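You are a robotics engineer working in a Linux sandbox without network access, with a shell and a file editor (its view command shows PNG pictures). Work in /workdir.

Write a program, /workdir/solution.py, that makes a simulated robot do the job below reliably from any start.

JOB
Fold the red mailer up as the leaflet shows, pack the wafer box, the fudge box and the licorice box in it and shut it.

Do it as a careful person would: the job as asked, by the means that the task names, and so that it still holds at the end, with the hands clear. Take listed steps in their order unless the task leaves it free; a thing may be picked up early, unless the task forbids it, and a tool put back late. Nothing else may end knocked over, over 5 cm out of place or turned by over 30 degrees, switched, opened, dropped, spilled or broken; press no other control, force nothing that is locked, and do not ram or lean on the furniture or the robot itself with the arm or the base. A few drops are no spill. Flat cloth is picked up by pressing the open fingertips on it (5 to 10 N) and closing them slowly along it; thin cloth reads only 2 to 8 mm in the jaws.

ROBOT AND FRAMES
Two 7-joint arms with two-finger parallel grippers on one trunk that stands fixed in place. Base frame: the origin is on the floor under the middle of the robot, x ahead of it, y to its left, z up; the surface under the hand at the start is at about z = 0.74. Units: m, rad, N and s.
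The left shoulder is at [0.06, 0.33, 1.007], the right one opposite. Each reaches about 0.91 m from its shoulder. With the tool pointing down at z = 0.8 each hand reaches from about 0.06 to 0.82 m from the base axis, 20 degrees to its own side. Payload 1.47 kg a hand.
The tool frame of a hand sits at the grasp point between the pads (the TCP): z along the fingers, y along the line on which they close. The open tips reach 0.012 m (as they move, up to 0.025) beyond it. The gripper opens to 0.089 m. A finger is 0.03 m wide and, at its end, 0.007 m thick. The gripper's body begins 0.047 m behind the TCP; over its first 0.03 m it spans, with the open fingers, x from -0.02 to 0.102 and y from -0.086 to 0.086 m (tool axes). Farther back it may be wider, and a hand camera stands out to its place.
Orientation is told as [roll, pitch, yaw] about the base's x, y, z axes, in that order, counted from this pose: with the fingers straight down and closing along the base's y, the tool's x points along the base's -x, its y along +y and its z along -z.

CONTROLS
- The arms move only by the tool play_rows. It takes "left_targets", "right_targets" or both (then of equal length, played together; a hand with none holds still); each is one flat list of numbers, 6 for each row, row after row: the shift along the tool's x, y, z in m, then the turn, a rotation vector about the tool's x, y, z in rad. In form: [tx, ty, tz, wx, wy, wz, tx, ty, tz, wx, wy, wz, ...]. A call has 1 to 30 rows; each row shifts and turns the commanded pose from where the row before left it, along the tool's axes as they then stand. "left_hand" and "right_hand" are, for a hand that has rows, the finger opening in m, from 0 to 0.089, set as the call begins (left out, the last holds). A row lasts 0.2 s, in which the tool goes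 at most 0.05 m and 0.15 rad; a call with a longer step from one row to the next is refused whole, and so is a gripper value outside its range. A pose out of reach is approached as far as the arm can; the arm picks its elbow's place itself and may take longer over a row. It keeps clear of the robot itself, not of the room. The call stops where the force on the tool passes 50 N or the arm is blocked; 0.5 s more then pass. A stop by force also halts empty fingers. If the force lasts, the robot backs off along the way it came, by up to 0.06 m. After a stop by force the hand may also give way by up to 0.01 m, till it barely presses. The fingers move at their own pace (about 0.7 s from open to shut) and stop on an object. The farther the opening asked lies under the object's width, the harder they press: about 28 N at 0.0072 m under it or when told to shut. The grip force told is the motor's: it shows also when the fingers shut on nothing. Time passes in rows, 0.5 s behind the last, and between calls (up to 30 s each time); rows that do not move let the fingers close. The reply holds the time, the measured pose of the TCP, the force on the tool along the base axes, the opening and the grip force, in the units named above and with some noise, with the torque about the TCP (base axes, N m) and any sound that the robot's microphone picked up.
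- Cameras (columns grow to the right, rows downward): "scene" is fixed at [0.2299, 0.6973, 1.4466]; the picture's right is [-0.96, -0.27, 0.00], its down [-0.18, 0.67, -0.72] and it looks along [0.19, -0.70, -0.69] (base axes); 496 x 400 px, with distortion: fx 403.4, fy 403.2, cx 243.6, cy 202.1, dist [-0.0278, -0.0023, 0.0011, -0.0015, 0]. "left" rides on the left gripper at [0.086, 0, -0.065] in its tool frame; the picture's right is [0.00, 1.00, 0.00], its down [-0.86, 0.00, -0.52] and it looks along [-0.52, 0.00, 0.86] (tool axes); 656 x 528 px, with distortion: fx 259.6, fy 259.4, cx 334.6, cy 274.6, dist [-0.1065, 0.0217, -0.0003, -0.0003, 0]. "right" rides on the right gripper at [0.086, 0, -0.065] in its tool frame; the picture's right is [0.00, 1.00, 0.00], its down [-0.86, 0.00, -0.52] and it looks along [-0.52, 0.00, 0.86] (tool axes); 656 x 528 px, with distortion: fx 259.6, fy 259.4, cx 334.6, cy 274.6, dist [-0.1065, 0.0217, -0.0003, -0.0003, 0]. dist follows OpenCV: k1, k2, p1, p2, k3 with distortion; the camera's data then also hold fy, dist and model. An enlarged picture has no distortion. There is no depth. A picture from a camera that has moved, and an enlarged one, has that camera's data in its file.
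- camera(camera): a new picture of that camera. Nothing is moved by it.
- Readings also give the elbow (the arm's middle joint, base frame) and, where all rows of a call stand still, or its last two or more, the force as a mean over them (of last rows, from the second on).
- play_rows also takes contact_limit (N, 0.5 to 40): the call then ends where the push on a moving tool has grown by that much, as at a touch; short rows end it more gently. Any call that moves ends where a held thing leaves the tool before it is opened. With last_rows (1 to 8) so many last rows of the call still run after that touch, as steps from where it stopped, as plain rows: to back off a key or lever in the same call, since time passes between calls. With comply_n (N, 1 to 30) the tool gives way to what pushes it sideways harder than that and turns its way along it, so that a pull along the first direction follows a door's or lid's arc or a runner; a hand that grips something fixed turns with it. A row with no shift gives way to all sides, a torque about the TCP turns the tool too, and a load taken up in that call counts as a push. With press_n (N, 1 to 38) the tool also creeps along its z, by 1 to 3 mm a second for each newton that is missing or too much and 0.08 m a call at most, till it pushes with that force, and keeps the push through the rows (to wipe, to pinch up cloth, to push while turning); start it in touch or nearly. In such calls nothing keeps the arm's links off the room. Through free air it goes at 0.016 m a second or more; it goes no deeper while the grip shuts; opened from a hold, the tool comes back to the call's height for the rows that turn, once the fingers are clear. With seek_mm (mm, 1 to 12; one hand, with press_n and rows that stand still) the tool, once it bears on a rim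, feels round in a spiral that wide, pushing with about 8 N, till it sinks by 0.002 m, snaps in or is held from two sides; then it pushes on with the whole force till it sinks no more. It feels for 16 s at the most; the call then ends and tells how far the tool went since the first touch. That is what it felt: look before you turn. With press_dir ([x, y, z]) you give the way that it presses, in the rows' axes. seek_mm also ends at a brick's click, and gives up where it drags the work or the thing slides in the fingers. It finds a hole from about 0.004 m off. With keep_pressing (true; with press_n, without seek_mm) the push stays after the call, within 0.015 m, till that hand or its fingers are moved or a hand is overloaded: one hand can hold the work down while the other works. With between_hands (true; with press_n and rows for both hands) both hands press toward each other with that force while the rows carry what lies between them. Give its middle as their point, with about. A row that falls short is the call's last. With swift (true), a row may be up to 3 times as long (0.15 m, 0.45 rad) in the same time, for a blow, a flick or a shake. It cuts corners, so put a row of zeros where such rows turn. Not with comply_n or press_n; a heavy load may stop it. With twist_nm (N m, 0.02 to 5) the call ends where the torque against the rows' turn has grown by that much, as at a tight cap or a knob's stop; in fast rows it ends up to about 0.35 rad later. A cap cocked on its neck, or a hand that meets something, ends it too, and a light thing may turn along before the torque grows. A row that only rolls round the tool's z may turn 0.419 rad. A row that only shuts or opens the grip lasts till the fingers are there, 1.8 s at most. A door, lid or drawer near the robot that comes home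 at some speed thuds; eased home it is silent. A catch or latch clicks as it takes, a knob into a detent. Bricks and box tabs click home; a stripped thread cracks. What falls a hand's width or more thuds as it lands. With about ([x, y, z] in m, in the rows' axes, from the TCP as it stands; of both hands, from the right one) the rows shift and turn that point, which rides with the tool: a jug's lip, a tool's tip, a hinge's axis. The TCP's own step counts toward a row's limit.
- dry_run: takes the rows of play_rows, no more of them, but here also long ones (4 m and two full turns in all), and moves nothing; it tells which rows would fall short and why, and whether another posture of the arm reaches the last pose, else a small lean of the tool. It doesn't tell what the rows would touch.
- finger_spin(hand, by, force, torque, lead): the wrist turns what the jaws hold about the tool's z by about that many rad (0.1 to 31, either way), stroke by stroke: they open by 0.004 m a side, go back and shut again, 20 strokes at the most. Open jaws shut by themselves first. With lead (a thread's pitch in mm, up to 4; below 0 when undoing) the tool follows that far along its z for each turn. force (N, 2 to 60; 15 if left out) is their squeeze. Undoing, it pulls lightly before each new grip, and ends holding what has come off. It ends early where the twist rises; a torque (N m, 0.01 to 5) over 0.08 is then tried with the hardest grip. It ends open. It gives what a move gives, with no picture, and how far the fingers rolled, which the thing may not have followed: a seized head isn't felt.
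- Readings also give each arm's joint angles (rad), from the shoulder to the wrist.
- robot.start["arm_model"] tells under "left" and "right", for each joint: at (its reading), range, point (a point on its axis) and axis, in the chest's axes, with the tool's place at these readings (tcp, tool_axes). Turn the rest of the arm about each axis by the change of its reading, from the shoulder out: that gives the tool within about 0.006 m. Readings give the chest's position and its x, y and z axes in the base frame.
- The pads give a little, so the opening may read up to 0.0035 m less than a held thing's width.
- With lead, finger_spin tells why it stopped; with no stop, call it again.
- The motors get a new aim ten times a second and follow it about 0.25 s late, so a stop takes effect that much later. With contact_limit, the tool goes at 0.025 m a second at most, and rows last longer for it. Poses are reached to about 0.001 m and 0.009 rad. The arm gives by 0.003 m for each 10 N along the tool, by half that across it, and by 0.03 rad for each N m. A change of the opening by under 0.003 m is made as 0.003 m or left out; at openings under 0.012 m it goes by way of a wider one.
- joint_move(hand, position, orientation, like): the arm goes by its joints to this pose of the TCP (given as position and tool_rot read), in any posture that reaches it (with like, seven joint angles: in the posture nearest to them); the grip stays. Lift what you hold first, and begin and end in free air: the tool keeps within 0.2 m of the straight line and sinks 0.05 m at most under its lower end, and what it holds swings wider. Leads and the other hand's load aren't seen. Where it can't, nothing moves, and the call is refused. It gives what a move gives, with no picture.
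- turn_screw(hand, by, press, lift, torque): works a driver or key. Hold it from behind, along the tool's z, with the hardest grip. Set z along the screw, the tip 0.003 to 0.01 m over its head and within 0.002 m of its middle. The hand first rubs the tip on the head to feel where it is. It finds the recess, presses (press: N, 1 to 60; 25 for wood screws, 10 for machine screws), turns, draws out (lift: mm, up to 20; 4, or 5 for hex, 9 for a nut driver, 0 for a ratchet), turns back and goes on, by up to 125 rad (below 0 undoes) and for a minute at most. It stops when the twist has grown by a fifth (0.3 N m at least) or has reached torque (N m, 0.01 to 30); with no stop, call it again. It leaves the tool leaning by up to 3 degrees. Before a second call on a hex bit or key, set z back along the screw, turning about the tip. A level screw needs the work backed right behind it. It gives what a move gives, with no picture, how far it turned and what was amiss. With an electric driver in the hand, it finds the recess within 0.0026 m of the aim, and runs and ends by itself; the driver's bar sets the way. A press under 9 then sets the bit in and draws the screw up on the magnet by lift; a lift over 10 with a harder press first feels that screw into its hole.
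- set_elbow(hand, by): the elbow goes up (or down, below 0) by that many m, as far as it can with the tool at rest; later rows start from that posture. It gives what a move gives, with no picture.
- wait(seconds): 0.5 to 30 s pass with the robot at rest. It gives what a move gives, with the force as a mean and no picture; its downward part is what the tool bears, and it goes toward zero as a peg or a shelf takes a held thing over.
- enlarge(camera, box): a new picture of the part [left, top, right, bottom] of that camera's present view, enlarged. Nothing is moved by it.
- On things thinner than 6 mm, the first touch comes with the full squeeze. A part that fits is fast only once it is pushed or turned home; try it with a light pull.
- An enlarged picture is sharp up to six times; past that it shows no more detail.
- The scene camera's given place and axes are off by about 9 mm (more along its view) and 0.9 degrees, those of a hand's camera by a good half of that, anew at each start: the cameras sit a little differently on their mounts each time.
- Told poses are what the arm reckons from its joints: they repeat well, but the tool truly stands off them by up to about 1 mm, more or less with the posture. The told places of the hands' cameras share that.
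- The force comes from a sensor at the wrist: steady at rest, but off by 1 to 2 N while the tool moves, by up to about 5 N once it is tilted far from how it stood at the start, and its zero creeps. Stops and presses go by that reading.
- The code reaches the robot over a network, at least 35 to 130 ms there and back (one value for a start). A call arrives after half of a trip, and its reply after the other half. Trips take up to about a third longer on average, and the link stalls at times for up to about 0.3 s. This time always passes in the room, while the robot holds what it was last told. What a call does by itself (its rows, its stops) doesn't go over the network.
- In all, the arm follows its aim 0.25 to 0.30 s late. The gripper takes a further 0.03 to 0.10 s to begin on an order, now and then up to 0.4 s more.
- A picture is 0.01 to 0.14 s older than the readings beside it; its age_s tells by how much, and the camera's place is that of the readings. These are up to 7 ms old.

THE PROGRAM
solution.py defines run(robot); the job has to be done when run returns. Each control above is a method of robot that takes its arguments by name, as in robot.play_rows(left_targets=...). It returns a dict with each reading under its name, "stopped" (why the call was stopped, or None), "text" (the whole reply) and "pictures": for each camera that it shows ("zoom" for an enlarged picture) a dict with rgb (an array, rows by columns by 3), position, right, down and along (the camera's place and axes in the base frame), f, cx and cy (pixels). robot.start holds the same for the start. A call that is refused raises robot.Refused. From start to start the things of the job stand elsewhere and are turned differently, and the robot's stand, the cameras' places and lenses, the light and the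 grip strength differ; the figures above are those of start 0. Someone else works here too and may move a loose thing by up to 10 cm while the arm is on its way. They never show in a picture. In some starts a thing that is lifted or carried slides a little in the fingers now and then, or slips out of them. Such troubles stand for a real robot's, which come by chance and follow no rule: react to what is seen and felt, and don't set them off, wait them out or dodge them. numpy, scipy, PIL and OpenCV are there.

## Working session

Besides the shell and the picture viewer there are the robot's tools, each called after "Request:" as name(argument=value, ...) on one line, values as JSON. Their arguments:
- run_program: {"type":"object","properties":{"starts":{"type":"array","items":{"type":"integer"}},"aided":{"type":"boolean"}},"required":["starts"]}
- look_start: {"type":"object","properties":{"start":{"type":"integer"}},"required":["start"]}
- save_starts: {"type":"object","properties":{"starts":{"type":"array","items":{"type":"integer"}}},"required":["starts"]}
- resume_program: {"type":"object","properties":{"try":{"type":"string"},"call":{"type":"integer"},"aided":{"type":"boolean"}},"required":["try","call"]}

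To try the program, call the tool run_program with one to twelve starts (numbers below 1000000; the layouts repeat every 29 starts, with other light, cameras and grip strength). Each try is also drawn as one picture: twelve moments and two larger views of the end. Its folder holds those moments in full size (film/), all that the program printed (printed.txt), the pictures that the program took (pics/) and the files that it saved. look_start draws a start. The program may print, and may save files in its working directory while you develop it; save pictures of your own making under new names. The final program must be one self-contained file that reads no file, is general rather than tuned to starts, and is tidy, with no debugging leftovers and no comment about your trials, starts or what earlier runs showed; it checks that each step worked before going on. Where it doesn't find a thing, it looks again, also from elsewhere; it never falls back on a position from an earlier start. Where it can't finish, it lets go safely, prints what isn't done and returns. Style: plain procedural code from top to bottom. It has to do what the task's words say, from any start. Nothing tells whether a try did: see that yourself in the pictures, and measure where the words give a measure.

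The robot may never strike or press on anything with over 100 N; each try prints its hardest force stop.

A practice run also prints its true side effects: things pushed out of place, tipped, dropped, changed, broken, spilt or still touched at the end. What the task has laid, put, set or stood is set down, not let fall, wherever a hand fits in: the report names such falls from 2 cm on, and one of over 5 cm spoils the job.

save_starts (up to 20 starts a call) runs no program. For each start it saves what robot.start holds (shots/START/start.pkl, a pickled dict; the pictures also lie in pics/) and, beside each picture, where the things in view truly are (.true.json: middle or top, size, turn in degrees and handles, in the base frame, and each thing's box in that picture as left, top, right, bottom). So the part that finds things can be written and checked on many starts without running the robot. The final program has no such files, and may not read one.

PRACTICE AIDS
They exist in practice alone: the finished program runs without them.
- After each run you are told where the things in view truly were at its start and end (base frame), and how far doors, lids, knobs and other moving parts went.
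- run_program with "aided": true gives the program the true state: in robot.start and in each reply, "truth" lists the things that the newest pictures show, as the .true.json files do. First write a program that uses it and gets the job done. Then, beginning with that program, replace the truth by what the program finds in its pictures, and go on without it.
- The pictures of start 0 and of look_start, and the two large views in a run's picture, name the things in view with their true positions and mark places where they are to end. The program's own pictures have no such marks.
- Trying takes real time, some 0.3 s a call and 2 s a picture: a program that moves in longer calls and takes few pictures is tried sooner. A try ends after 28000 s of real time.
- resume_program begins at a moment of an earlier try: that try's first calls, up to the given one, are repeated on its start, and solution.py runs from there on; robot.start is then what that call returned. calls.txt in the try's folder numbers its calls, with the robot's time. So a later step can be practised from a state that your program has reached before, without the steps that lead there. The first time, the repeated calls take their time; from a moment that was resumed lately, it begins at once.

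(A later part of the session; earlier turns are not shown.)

Request:
run_program(starts=[401,432,463,494,525])

```text
start 401: the program ran to its end; ended at 1224 s after 725 calls; force stops 0; side effects: none; picture: runs/101_start401/film.png
truly, at the start (base frame, m): red mailer middle [0.433, 0.155, 0.741], turned -118.0 degrees; wafer box middle [0.609, -0.129, 0.758], turned -73.0 degrees; red mailer inside top [0.437, 0.153, 0.743], turned -118.0 degrees; fudge box middle [0.53, -0.16, 0.759], turned -68.0 degrees; licorice box middle [0.451, -0.192, 0.758], turned -63.0 degrees; treat board middle [0.53, -0.16, 0.744], turned -68.0 degrees; red mailer front wall middle [0.36, 0.194, 0.741], turned to 0.0 degrees (shut 90.0, open 0.0); red mailer right inner wall middle [0.342, -0.016, 0.741], turned to -0.0 degrees (shut 90.0, open 0.0); red mailer right lid wing middle [0.528, -0.015, 0.741], turned to 0.0 degrees (shut 90.0, open 0.0); red mailer right front ear middle [0.308, 0.094, 0.741], turned to -0.0 degrees (shut 90.0, open 0.0); red mailer right back ear middle [0.452, 0.017, 0.741], turned to 0.0 degrees (shut 90.0, open 0.0); red mailer right wall top middle [0.358, 0.014, 0.741], turned to -0.0 degrees (shut 90.0, open 0.0); red mailer right outer wall middle [0.374, 0.045, 0.741], turned to -0.0 degrees (shut 90.0, open 0.0); red mailer back wall middle [0.506, 0.116, 0.741], turned to -0.0 degrees (shut 90.0, open 0.0); red mailer left front ear middle [0.414, 0.293, 0.741], turned to -0.0 degrees (shut 90.0, open 0.0); red mailer left outer wall middle [0.492, 0.265, 0.741], turned to -0.0 degrees (shut 90.0, open 0.0)
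truly, at the end (base frame, m): red mailer left wall top middle [0.471, 0.27, 0.804], turned to 91.9 degrees (shut 90.0, open 0.0); treat board middle [0.53, -0.16, 0.744], turned -68.0 degrees; red mailer left outer wall middle [0.471, 0.273, 0.773], turned to 89.6 degrees (shut 90.0, open 0.0); red mailer left lid wing middle [0.472, 0.258, 0.779], turned to 97.6 degrees (shut 90.0, open 0.0); red mailer left inner wall middle [0.471, 0.266, 0.774], turned to 87.5 degrees (shut 90.0, open 0.0); red mailer right wall top middle [0.462, 0.089, 0.804], turned to 91.6 degrees (shut 90.0, open 0.0); red mailer right outer wall middle [0.462, 0.086, 0.773], turned to 89.6 degrees (shut 90.0, open 0.0); red mailer lid middle [0.467, 0.179, 0.802], turned to 91.4 degrees (shut 90.0, open 0.0); red mailer right inner wall middle [0.462, 0.093, 0.774], turned to 87.7 degrees (shut 90.0, open 0.0); red mailer front wall middle [0.415, 0.182, 0.773], turned to 89.3 degrees (shut 90.0, open 0.0); red mailer tuck flap middle [0.418, 0.182, 0.772], turned to 88.2 degrees (shut 90.0, open 0.0); red mailer back wall middle [0.517, 0.177, 0.773], turned to 91.1 degrees (shut 90.0, open 0.0)
truly, parts that move: red mailer front wall turns from 90 (shut) to 0 (open) degrees: 0 at the start, 0 to 147.9 on the way, 89.3 at the end; red mailer right inner wall turns from 90 (shut) to 0 (open) degrees: -0 at the start, -0 to 139.1 on the way, 87.7 at the end; red mailer right lid wing turns from 90 (shut) to 0 (open) degrees: 0 at the start, -2.3 to 170.5 on the way, 97.9 at the end; red mailer right front ear turns from 90 (shut) to 0 (open) degrees: -0 at the start, -31.6 to 167 on the way, 89.5 at the end; red mailer right back ear turns from 90 (shut) to 0 (open) degrees: 0 at the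 start, -20.8 to 168.6 on the way, 89.5 at the end; red mailer right wall top turns from 90 (shut) to 0 (open) degrees: -0 at the start, -0.2 to 94 on the way, 91.6 at the end; red mailer right outer wall turns from 90 (shut) to 0 (open) degrees: -0 at the start, -0 to 90.5 on the way, 89.6 at the end; red mailer back wall turns from 90 (shut) to 0 (open) degrees: -0 at the start, -0 to 145.2 on the way, 91.1 at the end
The mailer is folded, packed and shut.

start 432: the program ran to its end; ended at 1259 s after 751 calls; force stops 0; side effects: none; picture: runs/101_start432/film.png
truly, at the start (base frame, m): red mailer middle [0.557, 0.037, 0.741], turned -125.0 degrees; wafer box middle [0.603, -0.371, 0.758], turned -153.0 degrees; red mailer inside top [0.56, 0.035, 0.743], turned -125.0 degrees; fudge box middle [0.558, -0.299, 0.759], turned -148.0 degrees; licorice box middle [0.512, -0.227, 0.758], turned -143.0 degrees; red mailer front wall middle [0.489, 0.084, 0.741], turned to 0.0 degrees (shut 90.0, open 0.0); red mailer right front ear middle [0.426, -0.009, 0.741], turned to -0.0 degrees (shut 90.0, open 0.0); red mailer left front ear middle [0.554, 0.176, 0.741], turned to -0.0 degrees (shut 90.0, open 0.0); red mailer right outer wall middle [0.486, -0.066, 0.741], turned to -0.0 degrees (shut 90.0, open 0.0); red mailer left outer wall middle [0.628, 0.14, 0.741], turned to -0.0 degrees (shut 90.0, open 0.0); red mailer right wall top middle [0.466, -0.094, 0.741], turned to -0.0 degrees (shut 90.0, open 0.0); red mailer back wall middle [0.625, -0.01, 0.741], turned to -0.0 degrees (shut 90.0, open 0.0); red mailer left wall top middle [0.648, 0.169, 0.741], turned to -0.0 degrees (shut 90.0, open 0.0); red mailer right inner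 wall middle [0.447, -0.122, 0.741], turned to -0.0 degrees (shut 90.0, open 0.0); treat board middle [0.558, -0.299, 0.744], turned -148.0 degrees; red mailer right back ear middle [0.56, -0.102, 0.741], turned to 0.0 degrees (shut 90.0, open 0.0)
truly, at the end (base frame, m): red mailer left wall top middle [0.485, 0.267, 0.805], turned to 86.5 degrees (shut 90.0, open 0.0); red mailer left outer wall middle [0.485, 0.271, 0.773], turned to 89.6 degrees (shut 90.0, open 0.0); red mailer left lid wing middle [0.487, 0.257, 0.779], turned to 96.3 degrees (shut 90.0, open 0.0); red mailer left inner wall middle [0.485, 0.264, 0.774], turned to 92.8 degrees (shut 90.0, open 0.0); red mailer right wall top middle [0.497, 0.087, 0.804], turned to 92.2 degrees (shut 90.0, open 0.0); red mailer right outer wall middle [0.497, 0.084, 0.773], turned to 89.6 degrees (shut 90.0, open 0.0); treat board middle [0.558, -0.299, 0.744], turned -148.0 degrees; red mailer lid middle [0.491, 0.177, 0.802], turned to 91.4 degrees (shut 90.0, open 0.0); red mailer right inner wall middle [0.497, 0.091, 0.774], turned to 87.1 degrees (shut 90.0, open 0.0); red mailer right lid wing middle [0.498, 0.098, 0.779], turned to 95.4 degrees (shut 90.0, open 0.0); red mailer front wall middle [0.439, 0.174, 0.773], turned to 89.3 degrees (shut 90.0, open 0.0); red mailer back wall middle [0.542, 0.181, 0.773], turned to 91.1 degrees (shut 90.0, open 0.0)
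truly, parts that move: red mailer front wall turns from 90 (shut) to 0 (open) degrees: 0 at the start, 0 to 147 on the way, 89.3 at the end; red mailer right front ear turns from 90 (shut) to 0 (open) degrees: -0 at the start, -27.9 to 167.7 on the way, 90.1 at the end; red mailer left front ear turns from 90 (shut) to 0 (open) degrees: -0 at the start, -27.9 to 166.9 on the way, 89.4 at the end; red mailer right outer wall turns from 90 (shut) to 0 (open) degrees: -0 at the start, -0 to 90.9 on the way, 89.6 at the end; red mailer left outer wall turns from 90 (shut) to 0 (open) degrees: -0 at the start, -0 to 90.6 on the way, 89.6 at the end; red mailer right wall top turns from 90 (shut) to 0 (open) degrees: -0 at the start, -0.2 to 94 on the way, 92.2 at the end; red mailer back wall turns from 90 (shut) to 0 (open) degrees: -0 at the start, -0 to 145.3 on the way, 91.1 at the end; red mailer left wall top turns from 90 (shut) to 0 (open) degrees: -0 at the start, -0.2 to 88.9 on the way, 86.5 at the end
The mailer is folded, packed and shut.

start 463: the program ran to its end; ended at 1302 s after 779 calls; force stops 0; side effects: none; picture: runs/101_start463/film.png
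truly, at the start (base frame, m): red mailer middle [0.605, 0.13, 0.741], turned -33.0 degrees; wafer box middle [0.631, -0.169, 0.758], turned -65.0 degrees; red mailer inside top [0.608, 0.134, 0.743], turned -33.0 degrees; fudge box middle [0.557, -0.21, 0.759], turned -60.0 degrees; licorice box middle [0.483, -0.252, 0.758], turned -55.0 degrees; red mailer left front ear middle [0.467, 0.123, 0.741], turned to -0.0 degrees (shut 90.0, open 0.0); red mailer left outer wall middle [0.501, 0.199, 0.741], turned to -0.0 degrees (shut 90.0, open 0.0); red mailer left wall top middle [0.471, 0.218, 0.741], turned to 0.0 degrees (shut 90.0, open 0.0); red mailer left inner wall middle [0.443, 0.236, 0.741], turned to 0.0 degrees (shut 90.0, open 0.0); red mailer front wall middle [0.56, 0.061, 0.741], turned to 0.0 degrees (shut 90.0, open 0.0); treat board middle [0.557, -0.21, 0.744], turned -60.0 degrees; red mailer left back ear middle [0.556, 0.26, 0.741], turned to 0.0 degrees (shut 90.0, open 0.0); red mailer back wall middle [0.651, 0.2, 0.741], turned to -0.0 degrees (shut 90.0, open 0.0); red mailer right front ear middle [0.655, 0.001, 0.741], turned to -0.0 degrees (shut 90.0, open 0.0); red mailer left lid wing middle [0.607, 0.325, 0.741], turned to 0.0 degrees (shut 90.0, open 0.0); red mailer right outer wall middle [0.71, 0.062, 0.741], turned to -0.0 degrees (shut 90.0, open 0.0)
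truly, at the end (base frame, m): red mailer left wall top middle [0.475, 0.26, 0.804], turned to 91.7 degrees (shut 90.0, open 0.0); red mailer left outer wall middle [0.474, 0.263, 0.773], turned to 89.6 degrees (shut 90.0, open 0.0); treat board middle [0.557, -0.21, 0.744], turned -60.0 degrees; red mailer right wall top middle [0.488, 0.08, 0.805], turned to 90.2 degrees (shut 90.0, open 0.0); red mailer left lid wing middle [0.477, 0.249, 0.779], turned to 95.7 degrees (shut 90.0, open 0.0); red mailer left inner wall middle [0.475, 0.256, 0.774], turned to 87.6 degrees (shut 90.0, open 0.0); red mailer right outer wall middle [0.488, 0.076, 0.773], turned to 89.6 degrees (shut 90.0, open 0.0); red mailer right lid wing middle [0.489, 0.089, 0.779], turned to 93.3 degrees (shut 90.0, open 0.0); red mailer right inner wall middle [0.488, 0.083, 0.774], turned to 89.1 degrees (shut 90.0, open 0.0); red mailer lid middle [0.482, 0.17, 0.802], turned to 91.4 degrees (shut 90.0, open 0.0); red mailer front wall middle [0.429, 0.166, 0.773], turned to 89.3 degrees (shut 90.0, open 0.0); red mailer back wall middle [0.532, 0.173, 0.773], turned to 91.1 degrees (shut 90.0, open 0.0)
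truly, parts that move: red mailer left front ear turns from 90 (shut) to 0 (open) degrees: -0 at the start, -31.7 to 167 on the way, 89.4 at the end; red mailer left outer wall turns from 90 (shut) to 0 (open) degrees: -0 at the start, -0 to 90.6 on the way, 89.6 at the end; red mailer left wall top turns from 90 (shut) to 0 (open) degrees: 0 at the start, -0.2 to 93.7 on the way, 91.7 at the end; red mailer left inner wall turns from 90 (shut) to 0 (open) degrees: 0 at the start, 0 to 137.6 on the way, 87.6 at the end; red mailer front wall turns from 90 (shut) to 0 (open) degrees: 0 at the start, 0 to 147.9 on the way, 89.3 at the end; red mailer left back ear turns from 90 (shut) to 0 (open) degrees: 0 at the start, -8.6 to 169.7 on the way, 89.5 at the end; red mailer back wall turns from 90 (shut) to 0 (open) degrees: -0 at the start, -0 to 145.3 on the way, 91.1 at the end; red mailer right front ear turns from 90 (shut) to 0 (open) degrees: -0 at the start, -31.7 to 166.8 on the way, 89.9 at the end
The mailer is folded, packed and shut.

start 494: the program ran to its end; ended at 1338 s after 776 calls; force stops 1, the hardest at 50 N; side effects: none; picture: runs/101_start494/film.png
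truly, at the start (base frame, m): red mailer middle [0.559, 0.109, 0.741], turned -39.0 degrees; wafer box middle [0.673, -0.379, 0.758], turned -134.0 degrees; red mailer inside top [0.562, 0.112, 0.743], turned -39.0 degrees; fudge box middle [0.607, -0.325, 0.759], turned -129.0 degrees; licorice box middle [0.541, -0.271, 0.758], turned -124.0 degrees; red mailer left front ear middle [0.421, 0.117, 0.741], turned to -0.0 degrees (shut 90.0, open 0.0); red mailer front wall middle [0.508, 0.045, 0.741], turned to 0.0 degrees (shut 90.0, open 0.0); red mailer left outer wall middle [0.462, 0.188, 0.741], turned to -0.0 degrees (shut 90.0, open 0.0); red mailer left wall top middle [0.435, 0.21, 0.741], turned to -0.0 degrees (shut 90.0, open 0.0); treat board middle [0.607, -0.325, 0.744], turned -129.0 degrees; red mailer left back ear middle [0.523, 0.244, 0.741], turned to 0.0 degrees (shut 90.0, open 0.0); red mailer back wall middle [0.612, 0.174, 0.741], turned to -0.0 degrees (shut 90.0, open 0.0); red mailer left inner wall middle [0.409, 0.231, 0.741], turned to -0.0 degrees (shut 90.0, open 0.0); red mailer right front ear middle [0.596, -0.025, 0.741], turned to -0.0 degrees (shut 90.0, open 0.0); red mailer right outer wall middle [0.657, 0.031, 0.741], turned to -0.0 degrees (shut 90.0, open 0.0); red mailer left lid wing middle [0.581, 0.303, 0.741], turned to 0.0 degrees (shut 90.0, open 0.0)
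truly, at the end (base frame, m): red mailer left wall top middle [0.479, 0.262, 0.804], turned to 92.8 degrees (shut 90.0, open 0.0); red mailer left outer wall middle [0.479, 0.266, 0.773], turned to 89.6 degrees (shut 90.0, open 0.0); red mailer left lid wing middle [0.481, 0.252, 0.779], turned to 95.8 degrees (shut 90.0, open 0.0); red mailer left inner wall middle [0.48, 0.259, 0.774], turned to 86.6 degrees (shut 90.0, open 0.0); red mailer right wall top middle [0.487, 0.082, 0.804], turned to 91.9 degrees (shut 90.0, open 0.0); red mailer right outer wall middle [0.488, 0.079, 0.773], turned to 89.6 degrees (shut 90.0, open 0.0); red mailer right inner wall middle [0.487, 0.086, 0.774], turned to 87.4 degrees (shut 90.0, open 0.0); red mailer right lid wing middle [0.489, 0.092, 0.779], turned to 94.7 degrees (shut 90.0, open 0.0); red mailer lid middle [0.484, 0.172, 0.802], turned to 91.4 degrees (shut 90.0, open 0.0); red mailer front wall middle [0.432, 0.17, 0.773], turned to 89.3 degrees (shut 90.0, open 0.0); treat board middle [0.607, -0.325, 0.744], turned -129.0 degrees; red mailer back wall middle [0.534, 0.175, 0.773], turned to 91.1 degrees (shut 90.0, open 0.0)
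truly, parts that move: red mailer left front ear turns from 90 (shut) to 0 (open) degrees: -0 at the start, -29.9 to 169.1 on the way, 89.4 at the end; red mailer front wall turns from 90 (shut) to 0 (open) degrees: 0 at the start, 0 to 147.5 on the way, 89.3 at the end; red mailer left outer wall turns from 90 (shut) to 0 (open) degrees: -0 at the start, -0 to 90.7 on the way, 89.6 at the end; red mailer left wall top turns from 90 (shut) to 0 (open) degrees: -0 at the start, -0.2 to 94.7 on the way, 92.8 at the end; red mailer left back ear turns from 90 (shut) to 0 (open) degrees: 0 at the start, -21.6 to 172 on the way, 89.5 at the end; red mailer back wall turns from 90 (shut) to 0 (open) degrees: -0 at the start, -0 to 145.5 on the way, 91.1 at the end; red mailer left inner wall turns from 90 (shut) to 0 (open) degrees: -0 at the start, -0 to 139.5 on the way, 86.6 at the end; red mailer right front ear turns from 90 (shut) to 0 (open) degrees: -0 at the start, -29.9 to 169.2 on the way, 90.2 at the end
Trying again: the holding hand gave way.
The mailer is folded, packed and shut.

start 525: the program ran to its end; ended at 1362 s after 826 calls; force stops 1, the hardest at 50 N; side effects: none; picture: runs/101_start525/film.png
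truly, at the start (base frame, m): red mailer middle [0.413, 0.024, 0.741], turned -124.0 degrees; wafer box middle [0.488, -0.306, 0.758], turned -65.0 degrees; red mailer inside top [0.417, 0.021, 0.743], turned -124.0 degrees; fudge box middle [0.414, -0.349, 0.759], turned -60.0 degrees; licorice box middle [0.341, -0.391, 0.758], turned -55.0 degrees; red mailer back wall middle [0.482, -0.023, 0.741], turned to -0.0 degrees (shut 90.0, open 0.0); red mailer left back ear middle [0.544, 0.071, 0.741], turned to 0.0 degrees (shut 90.0, open 0.0); red mailer lid middle [0.549, -0.069, 0.741], turned to -0.0 degrees (shut 90.0, open 0.0); treat board middle [0.414, -0.349, 0.744], turned -60.0 degrees; red mailer left outer wall middle [0.484, 0.127, 0.741], turned to -0.0 degrees (shut 90.0, open 0.0); red mailer right back ear middle [0.418, -0.115, 0.741], turned to 0.0 degrees (shut 90.0, open 0.0); red mailer front wall middle [0.345, 0.07, 0.741], turned to 0.0 degrees (shut 90.0, open 0.0); red mailer left lid wing middle [0.608, 0.018, 0.741], turned to 0.0 degrees (shut 90.0, open 0.0); red mailer right outer wall middle [0.343, -0.08, 0.741], turned to -0.0 degrees (shut 90.0, open 0.0); red mailer left wall top middle [0.503, 0.156, 0.741], turned to -0.0 degrees (shut 90.0, open 0.0); red mailer right lid wing middle [0.49, -0.156, 0.741], turned to 0.0 degrees (shut 90.0, open 0.0)
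truly, at the end (base frame, m): red mailer left wall top middle [0.503, 0.264, 0.804], turned to 93.2 degrees (shut 90.0, open 0.0); red mailer left outer wall middle [0.503, 0.267, 0.773], turned to 89.6 degrees (shut 90.0, open 0.0); red mailer left lid wing middle [0.504, 0.253, 0.779], turned to 95.3 degrees (shut 90.0, open 0.0); red mailer left inner wall middle [0.503, 0.26, 0.773], turned to 86.1 degrees (shut 90.0, open 0.0); red mailer right wall top middle [0.497, 0.083, 0.804], turned to 91.4 degrees (shut 90.0, open 0.0); red mailer right outer wall middle [0.497, 0.08, 0.773], turned to 89.6 degrees (shut 90.0, open 0.0); red mailer right inner wall middle [0.497, 0.087, 0.774], turned to 87.9 degrees (shut 90.0, open 0.0); red mailer right lid wing middle [0.499, 0.093, 0.779], turned to 95.0 degrees (shut 90.0, open 0.0); treat board middle [0.414, -0.349, 0.744], turned -60.0 degrees; red mailer lid middle [0.5, 0.173, 0.802], turned to 91.4 degrees (shut 90.0, open 0.0); red mailer front wall middle [0.448, 0.175, 0.773], turned to 89.2 degrees (shut 90.0, open 0.0); red mailer back wall middle [0.551, 0.172, 0.773], turned to 91.1 degrees (shut 90.0, open 0.0)
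truly, parts that move: red mailer back wall turns from 90 (shut) to 0 (open) degrees: -0 at the start, -0 to 145.3 on the way, 91.1 at the end; red mailer left back ear turns from 90 (shut) to 0 (open) degrees: 0 at the start, -21 to 166.4 on the way, 89.4 at the end; red mailer lid turns from 90 (shut) to 0 (open) degrees: -0 at the start, -3.1 to 91.5 on the way, 91.4 at the end; red mailer left outer wall turns from 90 (shut) to 0 (open) degrees: -0 at the start, -0 to 90.6 on the way, 89.6 at the end; red mailer right back ear turns from 90 (shut) to 0 (open) degrees: 0 at the start, -21 to 172 on the way, 89.4 at the end; red mailer front wall turns from 90 (shut) to 0 (open) degrees: 0 at the start, 0 to 147.8 on the way, 89.2 at the end; red mailer left lid wing turns from 90 (shut) to 0 (open) degrees: 0 at the start, -2.1 to 166.3 on the way, 95.3 at the end; red mailer right outer wall turns from 90 (shut) to 0 (open) degrees: -0 at the start, -0.1 to 91 on the way, 89.6 at the end
Trying again: the holding hand gave way.
Trying again: the box slipped out of the fingers.
The mailer is folded, packed and shut.
```

```bash
cd /workdir; cmp solution.py tmp/final_v2.py && echo same; for s in 494 525; do ls runs/101_start$s; grep -n -i "stop\|force" runs/101_start$s/calls.txt | head -10; done; head -5 runs/101_start494/calls.txt | cut -c1-300
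```

```text
same
calls.txt
film
film.png
pics
printed.txt
solution.py
calls.txt
film
film.png
pics
printed.txt
solution.py
1 3.4 s play_rows
2 5.6 s joint_move
3 7.0 s joint_move
4 7.1 s camera
5 7.2 s camera
```

View /workdir/runs/101_start525/film.png

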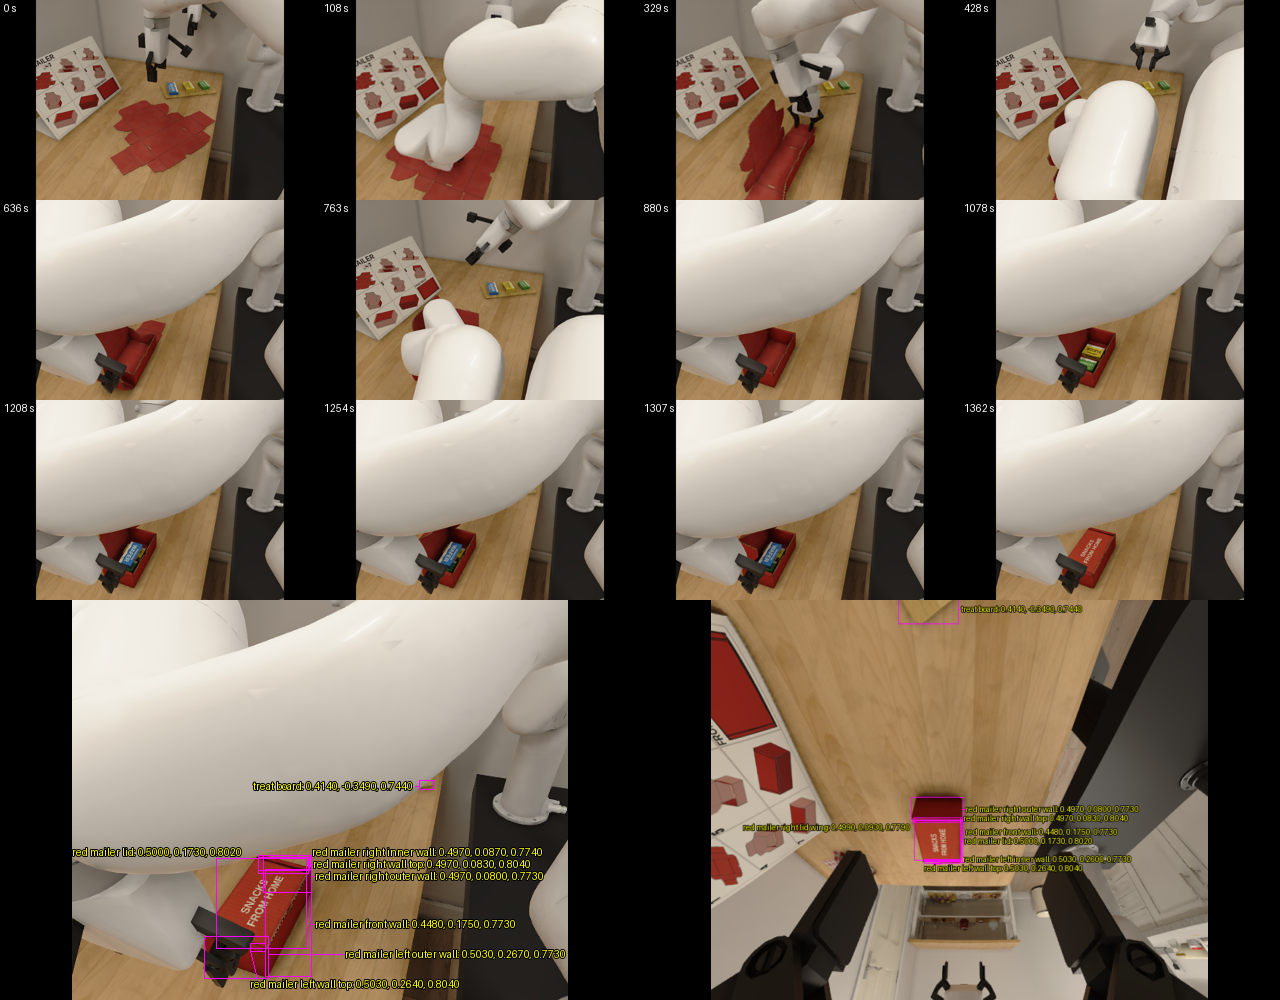

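```bash
cd /workdir && for s in 401 494 525; do echo == $s; awk '{c=substr($4,1,1); if($4=="wait")c="\nW["$1"]"; if($4=="set_elbow")c="E"; printf "%s",c} END{print ""}' runs/101_start$s/calls.txt; grep -v "^[0-9]* [0-9.]* s [a-z_]*$" runs/101_start$s/calls.txt | head -5; done
```

```text
== 401
EEpjjjjjjccjccjccjccpjjcjcjcjcpjcccpjcccpppppppcccpjppjcccpppppjccppppppppccppppppppp
W[86]ppjppjpcccpjcccpppppjccppppppppccpppppppccppppppp
W[136]ppjjjjjppjpcccpjcccpppppjccpppp
W[168]ppjppppjjjjjpcccpjcccpppppjjjjjccppppppp
W[209]ppjjjjjccppppppp
W[226]ppccpjppjpcccpjcccpppppjccppppppp
W[260]ppjccppppppp
W[273]ppccpjppjpcccpjcccpppppjccppppppppccppppppppp
W[319]ppjppjpcccpjcccpppppjccppppppppccpppppppccppppppppp
W[371]ppjppjpcccpjcccpppppjjjjjccppppppppppppppppppppppppjjjjjppjpcccpjcccpppppjccpppppppppppppppppppjppppjpcccpjcjpcpcppppjjjjjcccpppppppjcpjpcccpjcjpcpcppppjjjjjcccpppppppjcpjpcccpjcjpcpcppppjjjjjcccpppppppjcpjpcccpjcccpppppjjjjjccppppppp
W[606]ppjjjjjppppjpcccpjcccpppppjccppppppppjppppjpcccpjcccpppppjccppppppp
W[674]ppjppppjpcccpjcccpppppjccpppppppppppp
W[712]ppjppppjpccc
== 494
pjjccjccjccjccpjjcjcpjcccpjcccpppppppcccpjcccpppppppcccpjcccpppppppcccpjppjcccpppppjccppppppppccppppppppp
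W[106]ppjppjpcccpjcccpppppppcccpjppjcccpppppjccppppppppjppjpcccpjcccpppppjccppppppppccppppppp
W[194]ppjjjjjppjpcccpjcccpppppjccpppp
W[226]ppjppppjpcccpjcccpppppjccpppppppp
W[260]ppjjjjjccppppppp
W[277]ppccpjppjpcccpjcccpppppjccppppppp
W[311]ppjccpppppppp
W[325]ppccpjppjpcccpjcccpppppjccppppppppccppppppppp
W[371]ppjppjpcccpjcccpppppjccppppppppccpppppppccppppppppp
W[423]ppjppjpcccpjcccpppppjjjjjccppppppppppppppppppppppjjjjjppjpcccpjcccpppppjccppppppppppppppppppppjppppjpcccpjcjpcpcppppjjjjjcccpppppppjcpjpcccpjcjjjjjpcpcppppjjjjjcccpppppppjcpjpcccpjcjjjjjpcpcppppjjjjjcccpppppppjcpjpcccpjcccpppppjccppppppp
W[661]ppjppppjpcccpjcccpppppjccppppppppjppppjpcccpjcccpppppjccppppppp
W[725]ppjppppjpcccpjcccpppppjccpppppppppppp
W[763]ppjppppjpccc
== 525
EEpjjjjjjccjccjccpjjcjcjcjcpjcccpjcccpppppppcccpjcccpppppppcccpjppjcccpppppjccppppppppccppppppppp
W[98]ppjppjpcccpjcccpppppjccppppppppccpppppppccppppppp
W[148]ppjjjjjppjpcccpjcccpppppjccpppp
W[180]ppjppppjpcccpjcccpppppppcccpjppjcccpppppjccppppppp
W[231]ppjjjjjccppppppp
W[248]ppccpjppjpcccpjcccpppppjccppppppp
W[282]ppjccppppppp
W[295]ppccpjppjpcccpjcccpppppjccppppppppccppppppppp
W[341]ppjppjpcccpjcccpppppjccppppppppccpppppppccppppppppp
W[393]ppjppjpcccpjcccpppppjjjjjccppppppppppppppppppppppppjjjjjppjpcccpjcccpppppjccpppppppppppppppppppjppppjpcccpjcjpcpcEEpEEpEEpEEpEEpEEpEEpEEpppEEpEEpEEpEEpjjjjjcccpppppppjcpjpcccpjjjjjcjjjjjpcpcppppppjpcccpjjjjjcpjjjjjcjpcpcppppjjjjjcccpppppppjcpjpcccpjjjjjcjjjjjpcpcppppjjjjjcccpppppppjjjjjcpjpcccpjcccpppppjccppppppp
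W[708]ppjjjjjppppjpcccpjcccpppppjccppppppppjppppjpcccpjcccpppppjccppppppp
W[776]ppjppppjpcccpjcccpppppjccpppppppppppp
W[814]ppjppppjpccc
```

Request:
run_program(starts=[556,587,618,649,742])

```text
start 556: the program ran to its end; ended at 1300 s after 748 calls; force stops 1, the hardest at 50 N; side effects: none; picture: runs/102_start556/film.png
truly, at the start (base frame, m): red mailer middle [0.539, 0.146, 0.741], turned -116.0 degrees; wafer box middle [0.745, -0.31, 0.758], turned -143.0 degrees; red mailer inside top [0.542, 0.144, 0.743], turned -116.0 degrees; fudge box middle [0.689, -0.246, 0.759], turned -138.0 degrees; licorice box middle [0.632, -0.183, 0.758], turned -133.0 degrees; red mailer right inner wall middle [0.454, -0.028, 0.741], turned to -0.0 degrees (shut 90.0, open 0.0); treat board middle [0.689, -0.246, 0.744], turned -138.0 degrees; red mailer right front ear middle [0.416, 0.08, 0.741], turned to -0.0 degrees (shut 90.0, open 0.0); red mailer right wall top middle [0.469, 0.002, 0.741], turned to -0.0 degrees (shut 90.0, open 0.0); red mailer front wall middle [0.464, 0.182, 0.741], turned to 0.0 degrees (shut 90.0, open 0.0); red mailer right back ear middle [0.563, 0.009, 0.741], turned to 0.0 degrees (shut 90.0, open 0.0); red mailer right outer wall middle [0.484, 0.033, 0.741], turned to -0.0 degrees (shut 90.0, open 0.0); red mailer right lid wing middle [0.64, -0.021, 0.741], turned to 0.0 degrees (shut 90.0, open 0.0); red mailer left front ear middle [0.514, 0.283, 0.741], turned to -0.0 degrees (shut 90.0, open 0.0); red mailer back wall middle [0.613, 0.109, 0.741], turned to -0.0 degrees (shut 90.0, open 0.0); red mailer left outer wall middle [0.593, 0.258, 0.741], turned to -0.0 degrees (shut 90.0, open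 0.0)
truly, at the end (base frame, m): red mailer left wall top middle [0.487, 0.258, 0.804], turned to 91.1 degrees (shut 90.0, open 0.0); red mailer left outer wall middle [0.487, 0.261, 0.773], turned to 89.6 degrees (shut 90.0, open 0.0); red mailer right wall top middle [0.502, 0.078, 0.805], turned to 85.0 degrees (shut 90.0, open 0.0); red mailer left lid wing middle [0.49, 0.247, 0.779], turned to 95.8 degrees (shut 90.0, open 0.0); red mailer left inner wall middle [0.488, 0.254, 0.774], turned to 88.2 degrees (shut 90.0, open 0.0); red mailer right outer wall middle [0.503, 0.075, 0.773], turned to 89.6 degrees (shut 90.0, open 0.0); red mailer right inner wall middle [0.502, 0.082, 0.774], turned to 94.3 degrees (shut 90.0, open 0.0); red mailer lid middle [0.495, 0.168, 0.802], turned to 91.4 degrees (shut 90.0, open 0.0); red mailer front wall middle [0.443, 0.164, 0.773], turned to 89.3 degrees (shut 90.0, open 0.0); red mailer back wall middle [0.546, 0.172, 0.773], turned to 91.1 degrees (shut 90.0, open 0.0); treat board middle [0.689, -0.246, 0.744], turned -138.0 degrees
truly, parts that move: red mailer right inner wall turns from 90 (shut) to 0 (open) degrees: -0 at the start, -0 to 139 on the way, 94.3 at the end; red mailer right front ear turns from 90 (shut) to 0 (open) degrees: -0 at the start, -29.4 to 164.7 on the way, 90.2 at the end; red mailer right wall top turns from 90 (shut) to 0 (open) degrees: -0 at the start, -0.2 to 86.8 on the way, 85 at the end; red mailer front wall turns from 90 (shut) to 0 (open) degrees: 0 at the start, 0 to 147.4 on the way, 89.3 at the end; red mailer right back ear turns from 90 (shut) to 0 (open) degrees: 0 at the start, -22 to 172 on the way, 89.5 at the end; red mailer right outer wall turns from 90 (shut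) to 0 (open) degrees: -0 at the start, -0 to 91.2 on the way, 89.6 at the end; red mailer right lid wing turns from 90 (shut) to 0 (open) degrees: 0 at the start, -2.6 to 163.5 on the way, 93.2 at the end; red mailer left front ear turns from 90 (shut) to 0 (open) degrees: -0 at the start, -29.4 to 164.2 on the way, 89.5 at the end
Trying again: the holding hand gave way.
The mailer is folded, packed and shut.

start 587: the program ran to its end; ended at 1318 s after 769 calls; force stops 0; side effects: none; picture: runs/102_start587/film.png
truly, at the start (base frame, m): red mailer middle [0.467, 0.112, 0.741], turned -60.0 degrees; wafer box middle [0.471, -0.223, 0.758], turned 45.0 degrees; red mailer inside top [0.47, 0.114, 0.743], turned -60.0 degrees; fudge box middle [0.536, -0.278, 0.759], turned 50.0 degrees; licorice box middle [0.601, -0.333, 0.758], turned 55.0 degrees; treat board middle [0.536, -0.278, 0.744], turned 50.0 degrees; red mailer front wall middle [0.395, 0.07, 0.741], turned to 0.0 degrees (shut 90.0, open 0.0); red mailer right front ear middle [0.453, -0.027, 0.741], turned to -0.0 degrees (shut 90.0, open 0.0); red mailer right outer wall middle [0.53, 0.004, 0.741], turned to -0.0 degrees (shut 90.0, open 0.0); red mailer back wall middle [0.539, 0.154, 0.741], turned to -0.0 degrees (shut 90.0, open 0.0); red mailer right wall top middle [0.547, -0.026, 0.741], turned to -0.0 degrees (shut 90.0, open 0.0); red mailer right back ear middle [0.594, 0.056, 0.741], turned to 0.0 degrees (shut 90.0, open 0.0); red mailer left front ear middle [0.34, 0.168, 0.741], turned to -0.0 degrees (shut 90.0, open 0.0); red mailer right inner wall middle [0.564, -0.056, 0.741], turned to -0.0 degrees (shut 90.0, open 0.0); red mailer left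 outer wall middle [0.404, 0.22, 0.741], turned to -0.0 degrees (shut 90.0, open 0.0); red mailer left back ear middle [0.481, 0.25, 0.741], turned to 0.0 degrees (shut 90.0, open 0.0)
truly, at the end (base frame, m): red mailer left wall top middle [0.501, 0.261, 0.804], turned to 92.8 degrees (shut 90.0, open 0.0); red mailer left outer wall middle [0.501, 0.264, 0.773], turned to 89.6 degrees (shut 90.0, open 0.0); red mailer right wall top middle [0.492, 0.081, 0.804], turned to 91.0 degrees (shut 90.0, open 0.0); red mailer left lid wing middle [0.502, 0.25, 0.779], turned to 97.0 degrees (shut 90.0, open 0.0); red mailer left inner wall middle [0.501, 0.257, 0.774], turned to 86.5 degrees (shut 90.0, open 0.0); treat board middle [0.536, -0.278, 0.744], turned 50.0 degrees; red mailer right outer wall middle [0.492, 0.077, 0.773], turned to 89.6 degrees (shut 90.0, open 0.0); red mailer right inner wall middle [0.492, 0.085, 0.774], turned to 88.3 degrees (shut 90.0, open 0.0); red mailer lid middle [0.497, 0.171, 0.802], turned to 91.4 degrees (shut 90.0, open 0.0); red mailer front wall middle [0.445, 0.173, 0.773], turned to 89.3 degrees (shut 90.0, open 0.0); red mailer tuck flap middle [0.448, 0.173, 0.772], turned to 88.1 degrees (shut 90.0, open 0.0); red mailer back wall middle [0.547, 0.168, 0.773], turned to 91.1 degrees (shut 90.0, open 0.0)
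truly, parts that move: red mailer front wall turns from 90 (shut) to 0 (open) degrees: 0 at the start, 0 to 148.1 on the way, 89.3 at the end; red mailer right front ear turns from 90 (shut) to 0 (open) degrees: -0 at the start, -32.7 to 164.7 on the way, 89.4 at the end; red mailer right outer wall turns from 90 (shut) to 0 (open) degrees: -0 at the start, -0 to 90.6 on the way, 89.6 at the end; red mailer back wall turns from 90 (shut) to 0 (open) degrees: -0 at the start, -0 to 145.1 on the way, 91.1 at the end; red mailer right wall top turns from 90 (shut) to 0 (open) degrees: -0 at the start, -0.3 to 92.6 on the way, 91 at the end; red mailer right back ear turns from 90 (shut) to 0 (open) degrees: 0 at the start, -20.5 to 172 on the way, 89.4 at the end; red mailer left front ear turns from 90 (shut) to 0 (open) degrees: -0 at the start, -32.7 to 164.8 on the way, 89.4 at the end; red mailer right inner wall turns from 90 (shut) to 0 (open) degrees: -0 at the start, -0.4 to 139.3 on the way, 88.3 at the end
The mailer is folded, packed and shut.

start 618: the program ran to its end; ended at 1365 s after 765 calls; force stops 0; side effects: none; picture: runs/102_start618/film.png
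truly, at the start (base frame, m): red mailer middle [0.354, 0.171, 0.741], turned -61.0 degrees; wafer box middle [0.315, -0.156, 0.758], turned 70.0 degrees; red mailer inside top [0.357, 0.173, 0.743], turned -61.0 degrees; fudge box middle [0.397, -0.177, 0.759], turned 75.0 degrees; licorice box middle [0.479, -0.199, 0.758], turned 80.0 degrees; red mailer back wall middle [0.426, 0.212, 0.741], turned to -0.0 degrees (shut 90.0, open 0.0); red mailer right back ear middle [0.48, 0.113, 0.741], turned to 0.0 degrees (shut 90.0, open 0.0); red mailer right outer wall middle [0.415, 0.062, 0.741], turned to -0.0 degrees (shut 90.0, open 0.0); treat board middle [0.397, -0.177, 0.744], turned 75.0 degrees; red mailer lid middle [0.497, 0.252, 0.741], turned to -0.0 degrees (shut 90.0, open 0.0); red mailer right lid wing middle [0.549, 0.16, 0.741], turned to 0.0 degrees (shut 90.0, open 0.0); red mailer right wall top middle [0.432, 0.032, 0.741], turned to -0.0 degrees (shut 90.0, open 0.0); red mailer front wall middle [0.282, 0.131, 0.741], turned to 0.0 degrees (shut 90.0, open 0.0); red mailer right inner wall middle [0.449, 0.002, 0.741], turned to -0.0 degrees (shut 90.0, open 0.0); red mailer right front ear middle [0.338, 0.033, 0.741], turned to -0.0 degrees (shut 90.0, open 0.0); red mailer left back ear middle [0.37, 0.309, 0.741], turned to 0.0 degrees (shut 90.0, open 0.0)
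truly, at the end (base frame, m): treat board middle [0.397, -0.177, 0.744], turned 75.0 degrees; red mailer left wall top middle [0.501, 0.262, 0.804], turned to 91.5 degrees (shut 90.0, open 0.0); red mailer left outer wall middle [0.501, 0.265, 0.773], turned to 89.6 degrees (shut 90.0, open 0.0); red mailer right wall top middle [0.499, 0.082, 0.804], turned to 91.3 degrees (shut 90.0, open 0.0); red mailer left inner wall middle [0.501, 0.258, 0.774], turned to 87.8 degrees (shut 90.0, open 0.0); red mailer left lid wing middle [0.502, 0.25, 0.78], turned to 98.9 degrees (shut 90.0, open 0.0); red mailer right outer wall middle [0.499, 0.078, 0.773], turned to 89.6 degrees (shut 90.0, open 0.0); red mailer right inner wall middle [0.499, 0.085, 0.774], turned to 88.1 degrees (shut 90.0, open 0.0); red mailer lid middle [0.5, 0.172, 0.802], turned to 91.4 degrees (shut 90.0, open 0.0); red mailer front wall middle [0.448, 0.173, 0.773], turned to 89.3 degrees (shut 90.0, open 0.0); red mailer back wall middle [0.551, 0.171, 0.773], turned to 91.1 degrees (shut 90.0, open 0.0)
truly, parts that move: red mailer back wall turns from 90 (shut) to 0 (open) degrees: -0 at the start, -0 to 145.7 on the way, 91.1 at the end; red mailer right back ear turns from 90 (shut) to 0 (open) degrees: 0 at the start, -22.1 to 172 on the way, 89.4 at the end; red mailer right outer wall turns from 90 (shut) to 0 (open) degrees: -0 at the start, -0 to 90.9 on the way, 89.6 at the end; red mailer lid turns from 90 (shut) to 0 (open) degrees: -0 at the start, -1 to 91.5 on the way, 91.4 at the end; red mailer right lid wing turns from 90 (shut) to 0 (open) degrees: 0 at the start, -1.9 to 163.8 on the way, 94.4 at the end; red mailer right wall top turns from 90 (shut) to 0 (open) degrees: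 -0 at the start, -0.2 to 92.8 on the way, 91.3 at the end; red mailer front wall turns from 90 (shut) to 0 (open) degrees: 0 at the start, 0 to 147.9 on the way, 89.3 at the end; red mailer right inner wall turns from 90 (shut) to 0 (open) degrees: -0 at the start, -0 to 139.5 on the way, 88.1 at the end
The mailer is folded, packed and shut.

start 649: the program ran to its end; ended at 1331 s after 794 calls; force stops 0; side effects: none; picture: runs/102_start649/film.png
truly, at the start (base frame, m): red mailer middle [0.503, 0.151, 0.741], turned -86.0 degrees; wafer box middle [0.504, -0.225, 0.758], turned 65.0 degrees; red mailer inside top [0.507, 0.151, 0.743], turned -86.0 degrees; fudge box middle [0.584, -0.254, 0.759], turned 70.0 degrees; licorice box middle [0.664, -0.283, 0.758], turned 75.0 degrees; red mailer front wall middle [0.42, 0.144, 0.741], turned to 0.0 degrees (shut 90.0, open 0.0); treat board middle [0.584, -0.254, 0.744], turned 70.0 degrees; red mailer right front ear middle [0.43, 0.032, 0.741], turned to -0.0 degrees (shut 90.0, open 0.0); red mailer left front ear middle [0.413, 0.257, 0.741], turned to -0.0 degrees (shut 90.0, open 0.0); red mailer right inner wall middle [0.517, -0.043, 0.741], turned to -0.0 degrees (shut 90.0, open 0.0); red mailer right outer wall middle [0.512, 0.026, 0.741], turned to -0.0 degrees (shut 90.0, open 0.0); red mailer right wall top middle [0.515, -0.009, 0.741], turned to -0.0 degrees (shut 90.0, open 0.0); red mailer left outer wall middle [0.493, 0.275, 0.741], turned to -0.0 degrees (shut 90.0, open 0.0); red mailer left wall top middle [0.491, 0.31, 0.741], turned to -0.0 degrees (shut 90.0, open 0.0); red mailer back wall middle [0.586, 0.157, 0.741], turned to -0.0 degrees (shut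 90.0, open 0.0); red mailer left inner wall middle [0.488, 0.344, 0.741], turned to -0.0 degrees (shut 90.0, open 0.0)
truly, at the end (base frame, m): red mailer left wall top middle [0.475, 0.264, 0.804], turned to 91.7 degrees (shut 90.0, open 0.0); red mailer left outer wall middle [0.475, 0.268, 0.773], turned to 89.6 degrees (shut 90.0, open 0.0); red mailer left lid wing middle [0.478, 0.254, 0.779], turned to 95.9 degrees (shut 90.0, open 0.0); red mailer left inner wall middle [0.476, 0.261, 0.774], turned to 87.7 degrees (shut 90.0, open 0.0); red mailer right wall top middle [0.493, 0.085, 0.805], turned to 90.0 degrees (shut 90.0, open 0.0); treat board middle [0.584, -0.254, 0.744], turned 70.0 degrees; red mailer right outer wall middle [0.493, 0.081, 0.773], turned to 89.6 degrees (shut 90.0, open 0.0); red mailer right inner wall middle [0.493, 0.089, 0.774], turned to 89.4 degrees (shut 90.0, open 0.0); red mailer right lid wing middle [0.493, 0.095, 0.779], turned to 94.5 degrees (shut 90.0, open 0.0); red mailer lid middle [0.484, 0.175, 0.802], turned to 91.4 degrees (shut 90.0, open 0.0); red mailer front wall middle [0.432, 0.169, 0.773], turned to 89.3 degrees (shut 90.0, open 0.0); red mailer back wall middle [0.535, 0.18, 0.773], turned to 91.1 degrees (shut 90.0, open 0.0)
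truly, parts that move: red mailer front wall turns from 90 (shut) to 0 (open) degrees: 0 at the start, 0 to 147.8 on the way, 89.3 at the end; red mailer right front ear turns from 90 (shut) to 0 (open) degrees: -0 at the start, -31.6 to 164.9 on the way, 90.5 at the end; red mailer left front ear turns from 90 (shut) to 0 (open) degrees: -0 at the start, -31.6 to 166.3 on the way, 89.4 at the end; red mailer right inner wall turns from 90 (shut) to 0 (open) degrees: -0 at the start, -0 to 138.8 on the way, 89.4 at the end; red mailer right outer wall turns from 90 (shut) to 0 (open) degrees: -0 at the start, -0 to 90.5 on the way, 89.6 at the end; red mailer right wall top turns from 90 (shut) to 0 (open) degrees: -0 at the start, -0.2 to 91.6 on the way, 90 at the end; red mailer left outer wall turns from 90 (shut) to 0 (open) degrees: -0 at the start, -0 to 90.6 on the way, 89.6 at the end; red mailer left wall top turns from 90 (shut) to 0 (open) degrees: -0 at the start, -0.2 to 93.1 on the way, 91.7 at the end
Trying again: the right hand did not get where it was sent (fell short).
Trying again: the box slipped out of the fingers.
The mailer is folded, packed and shut.

start 742: the program ran to its end; ended at 1256 s after 743 calls; force stops 0; side effects: none; picture: runs/102_start742/film.png
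truly, at the start (base frame, m): red mailer middle [0.306, 0.197, 0.741], turned -93.0 degrees; wafer box middle [0.51, -0.071, 0.758], turned -42.0 degrees; red mailer inside top [0.31, 0.197, 0.743], turned -93.0 degrees; fudge box middle [0.459, -0.139, 0.759], turned -37.0 degrees; licorice box middle [0.408, -0.207, 0.758], turned -32.0 degrees; red mailer lid middle [0.471, 0.188, 0.741], turned to -0.0 degrees (shut 90.0, open 0.0); red mailer tuck flap middle [0.548, 0.184, 0.741], turned to -0.0 degrees (shut 90.0, open 0.0); red mailer left lid wing middle [0.476, 0.293, 0.741], turned to 0.0 degrees (shut 90.0, open 0.0); red mailer back wall middle [0.389, 0.192, 0.741], turned to -0.0 degrees (shut 90.0, open 0.0); red mailer right lid wing middle [0.465, 0.083, 0.741], turned to 0.0 degrees (shut 90.0, open 0.0); red mailer left back ear middle [0.394, 0.305, 0.741], turned to 0.0 degrees (shut 90.0, open 0.0); treat board middle [0.459, -0.139, 0.744], turned -37.0 degrees; red mailer right back ear middle [0.382, 0.08, 0.741], turned to 0.0 degrees (shut 90.0, open 0.0); red mailer left outer wall middle [0.313, 0.322, 0.741], turned to -0.0 degrees (shut 90.0, open 0.0); red mailer left wall top middle [0.315, 0.356, 0.741], turned to -0.0 degrees (shut 90.0, open 0.0); red mailer right outer wall middle [0.3, 0.072, 0.741], turned to -0.0 degrees (shut 90.0, open 0.0)
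truly, at the end (base frame, m): red mailer left wall top middle [0.481, 0.346, 0.804], turned to 91.8 degrees (shut 90.0, open 0.0); red mailer left lid wing middle [0.48, 0.335, 0.779], turned to 96.3 degrees (shut 90.0, open 0.0); red mailer left outer wall middle [0.481, 0.349, 0.773], turned to 89.6 degrees (shut 90.0, open 0.0); red mailer left inner wall middle [0.48, 0.343, 0.774], turned to 87.6 degrees (shut 90.0, open 0.0); treat board middle [0.459, -0.139, 0.744], turned -37.0 degrees; red mailer lid middle [0.46, 0.258, 0.802], turned to 91.4 degrees (shut 90.0, open 0.0); red mailer front wall middle [0.409, 0.27, 0.773], turned to 89.3 degrees (shut 90.0, open 0.0); red mailer tuck flap middle [0.412, 0.27, 0.772], turned to 88.2 degrees (shut 90.0, open 0.0); red mailer back wall middle [0.509, 0.247, 0.773], turned to 91.1 degrees (shut 90.0, open 0.0); red mailer right wall top middle [0.439, 0.171, 0.805], turned to 87.7 degrees (shut 90.0, open 0.0); red mailer right lid wing middle [0.443, 0.18, 0.779], turned to 93.9 degrees (shut 90.0, open 0.0); red mailer right inner wall middle [0.44, 0.174, 0.774], turned to 91.7 degrees (shut 90.0, open 0.0); red mailer right outer wall middle [0.438, 0.167, 0.773], turned to 89.6 degrees (shut 90.0, open 0.0)
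truly, parts that move: red mailer lid turns from 90 (shut) to 0 (open) degrees: -0 at the start, -1.1 to 91.5 on the way, 91.4 at the end; red mailer tuck flap turns from 90 (shut) to 0 (open) degrees: -0 at the start, -0 to 109.4 on the way, 88.2 at the end; red mailer left lid wing turns from 90 (shut) to 0 (open) degrees: 0 at the start, -1.5 to 167.7 on the way, 96.3 at the end; red mailer back wall turns from 90 (shut) to 0 (open) degrees: -0 at the start, -0 to 146 on the way, 91.1 at the end; red mailer right lid wing turns from 90 (shut) to 0 (open) degrees: 0 at the start, -1.8 to 163.5 on the way, 93.9 at the end; red mailer left back ear turns from 90 (shut) to 0 (open) degrees: 0 at the start, -9.7 to 170.2 on the way, 89.5 at the end; red mailer right back ear turns from 90 (shut) to 0 (open) degrees: 0 at the start, -22.7 to 169.4 on the way, 89.5 at the end; red mailer left outer wall turns from 90 (shut) to 0 (open) degrees: -0 at the start, -0 to 90.6 on the way, 89.6 at the end
The mailer is folded, packed and shut.
```

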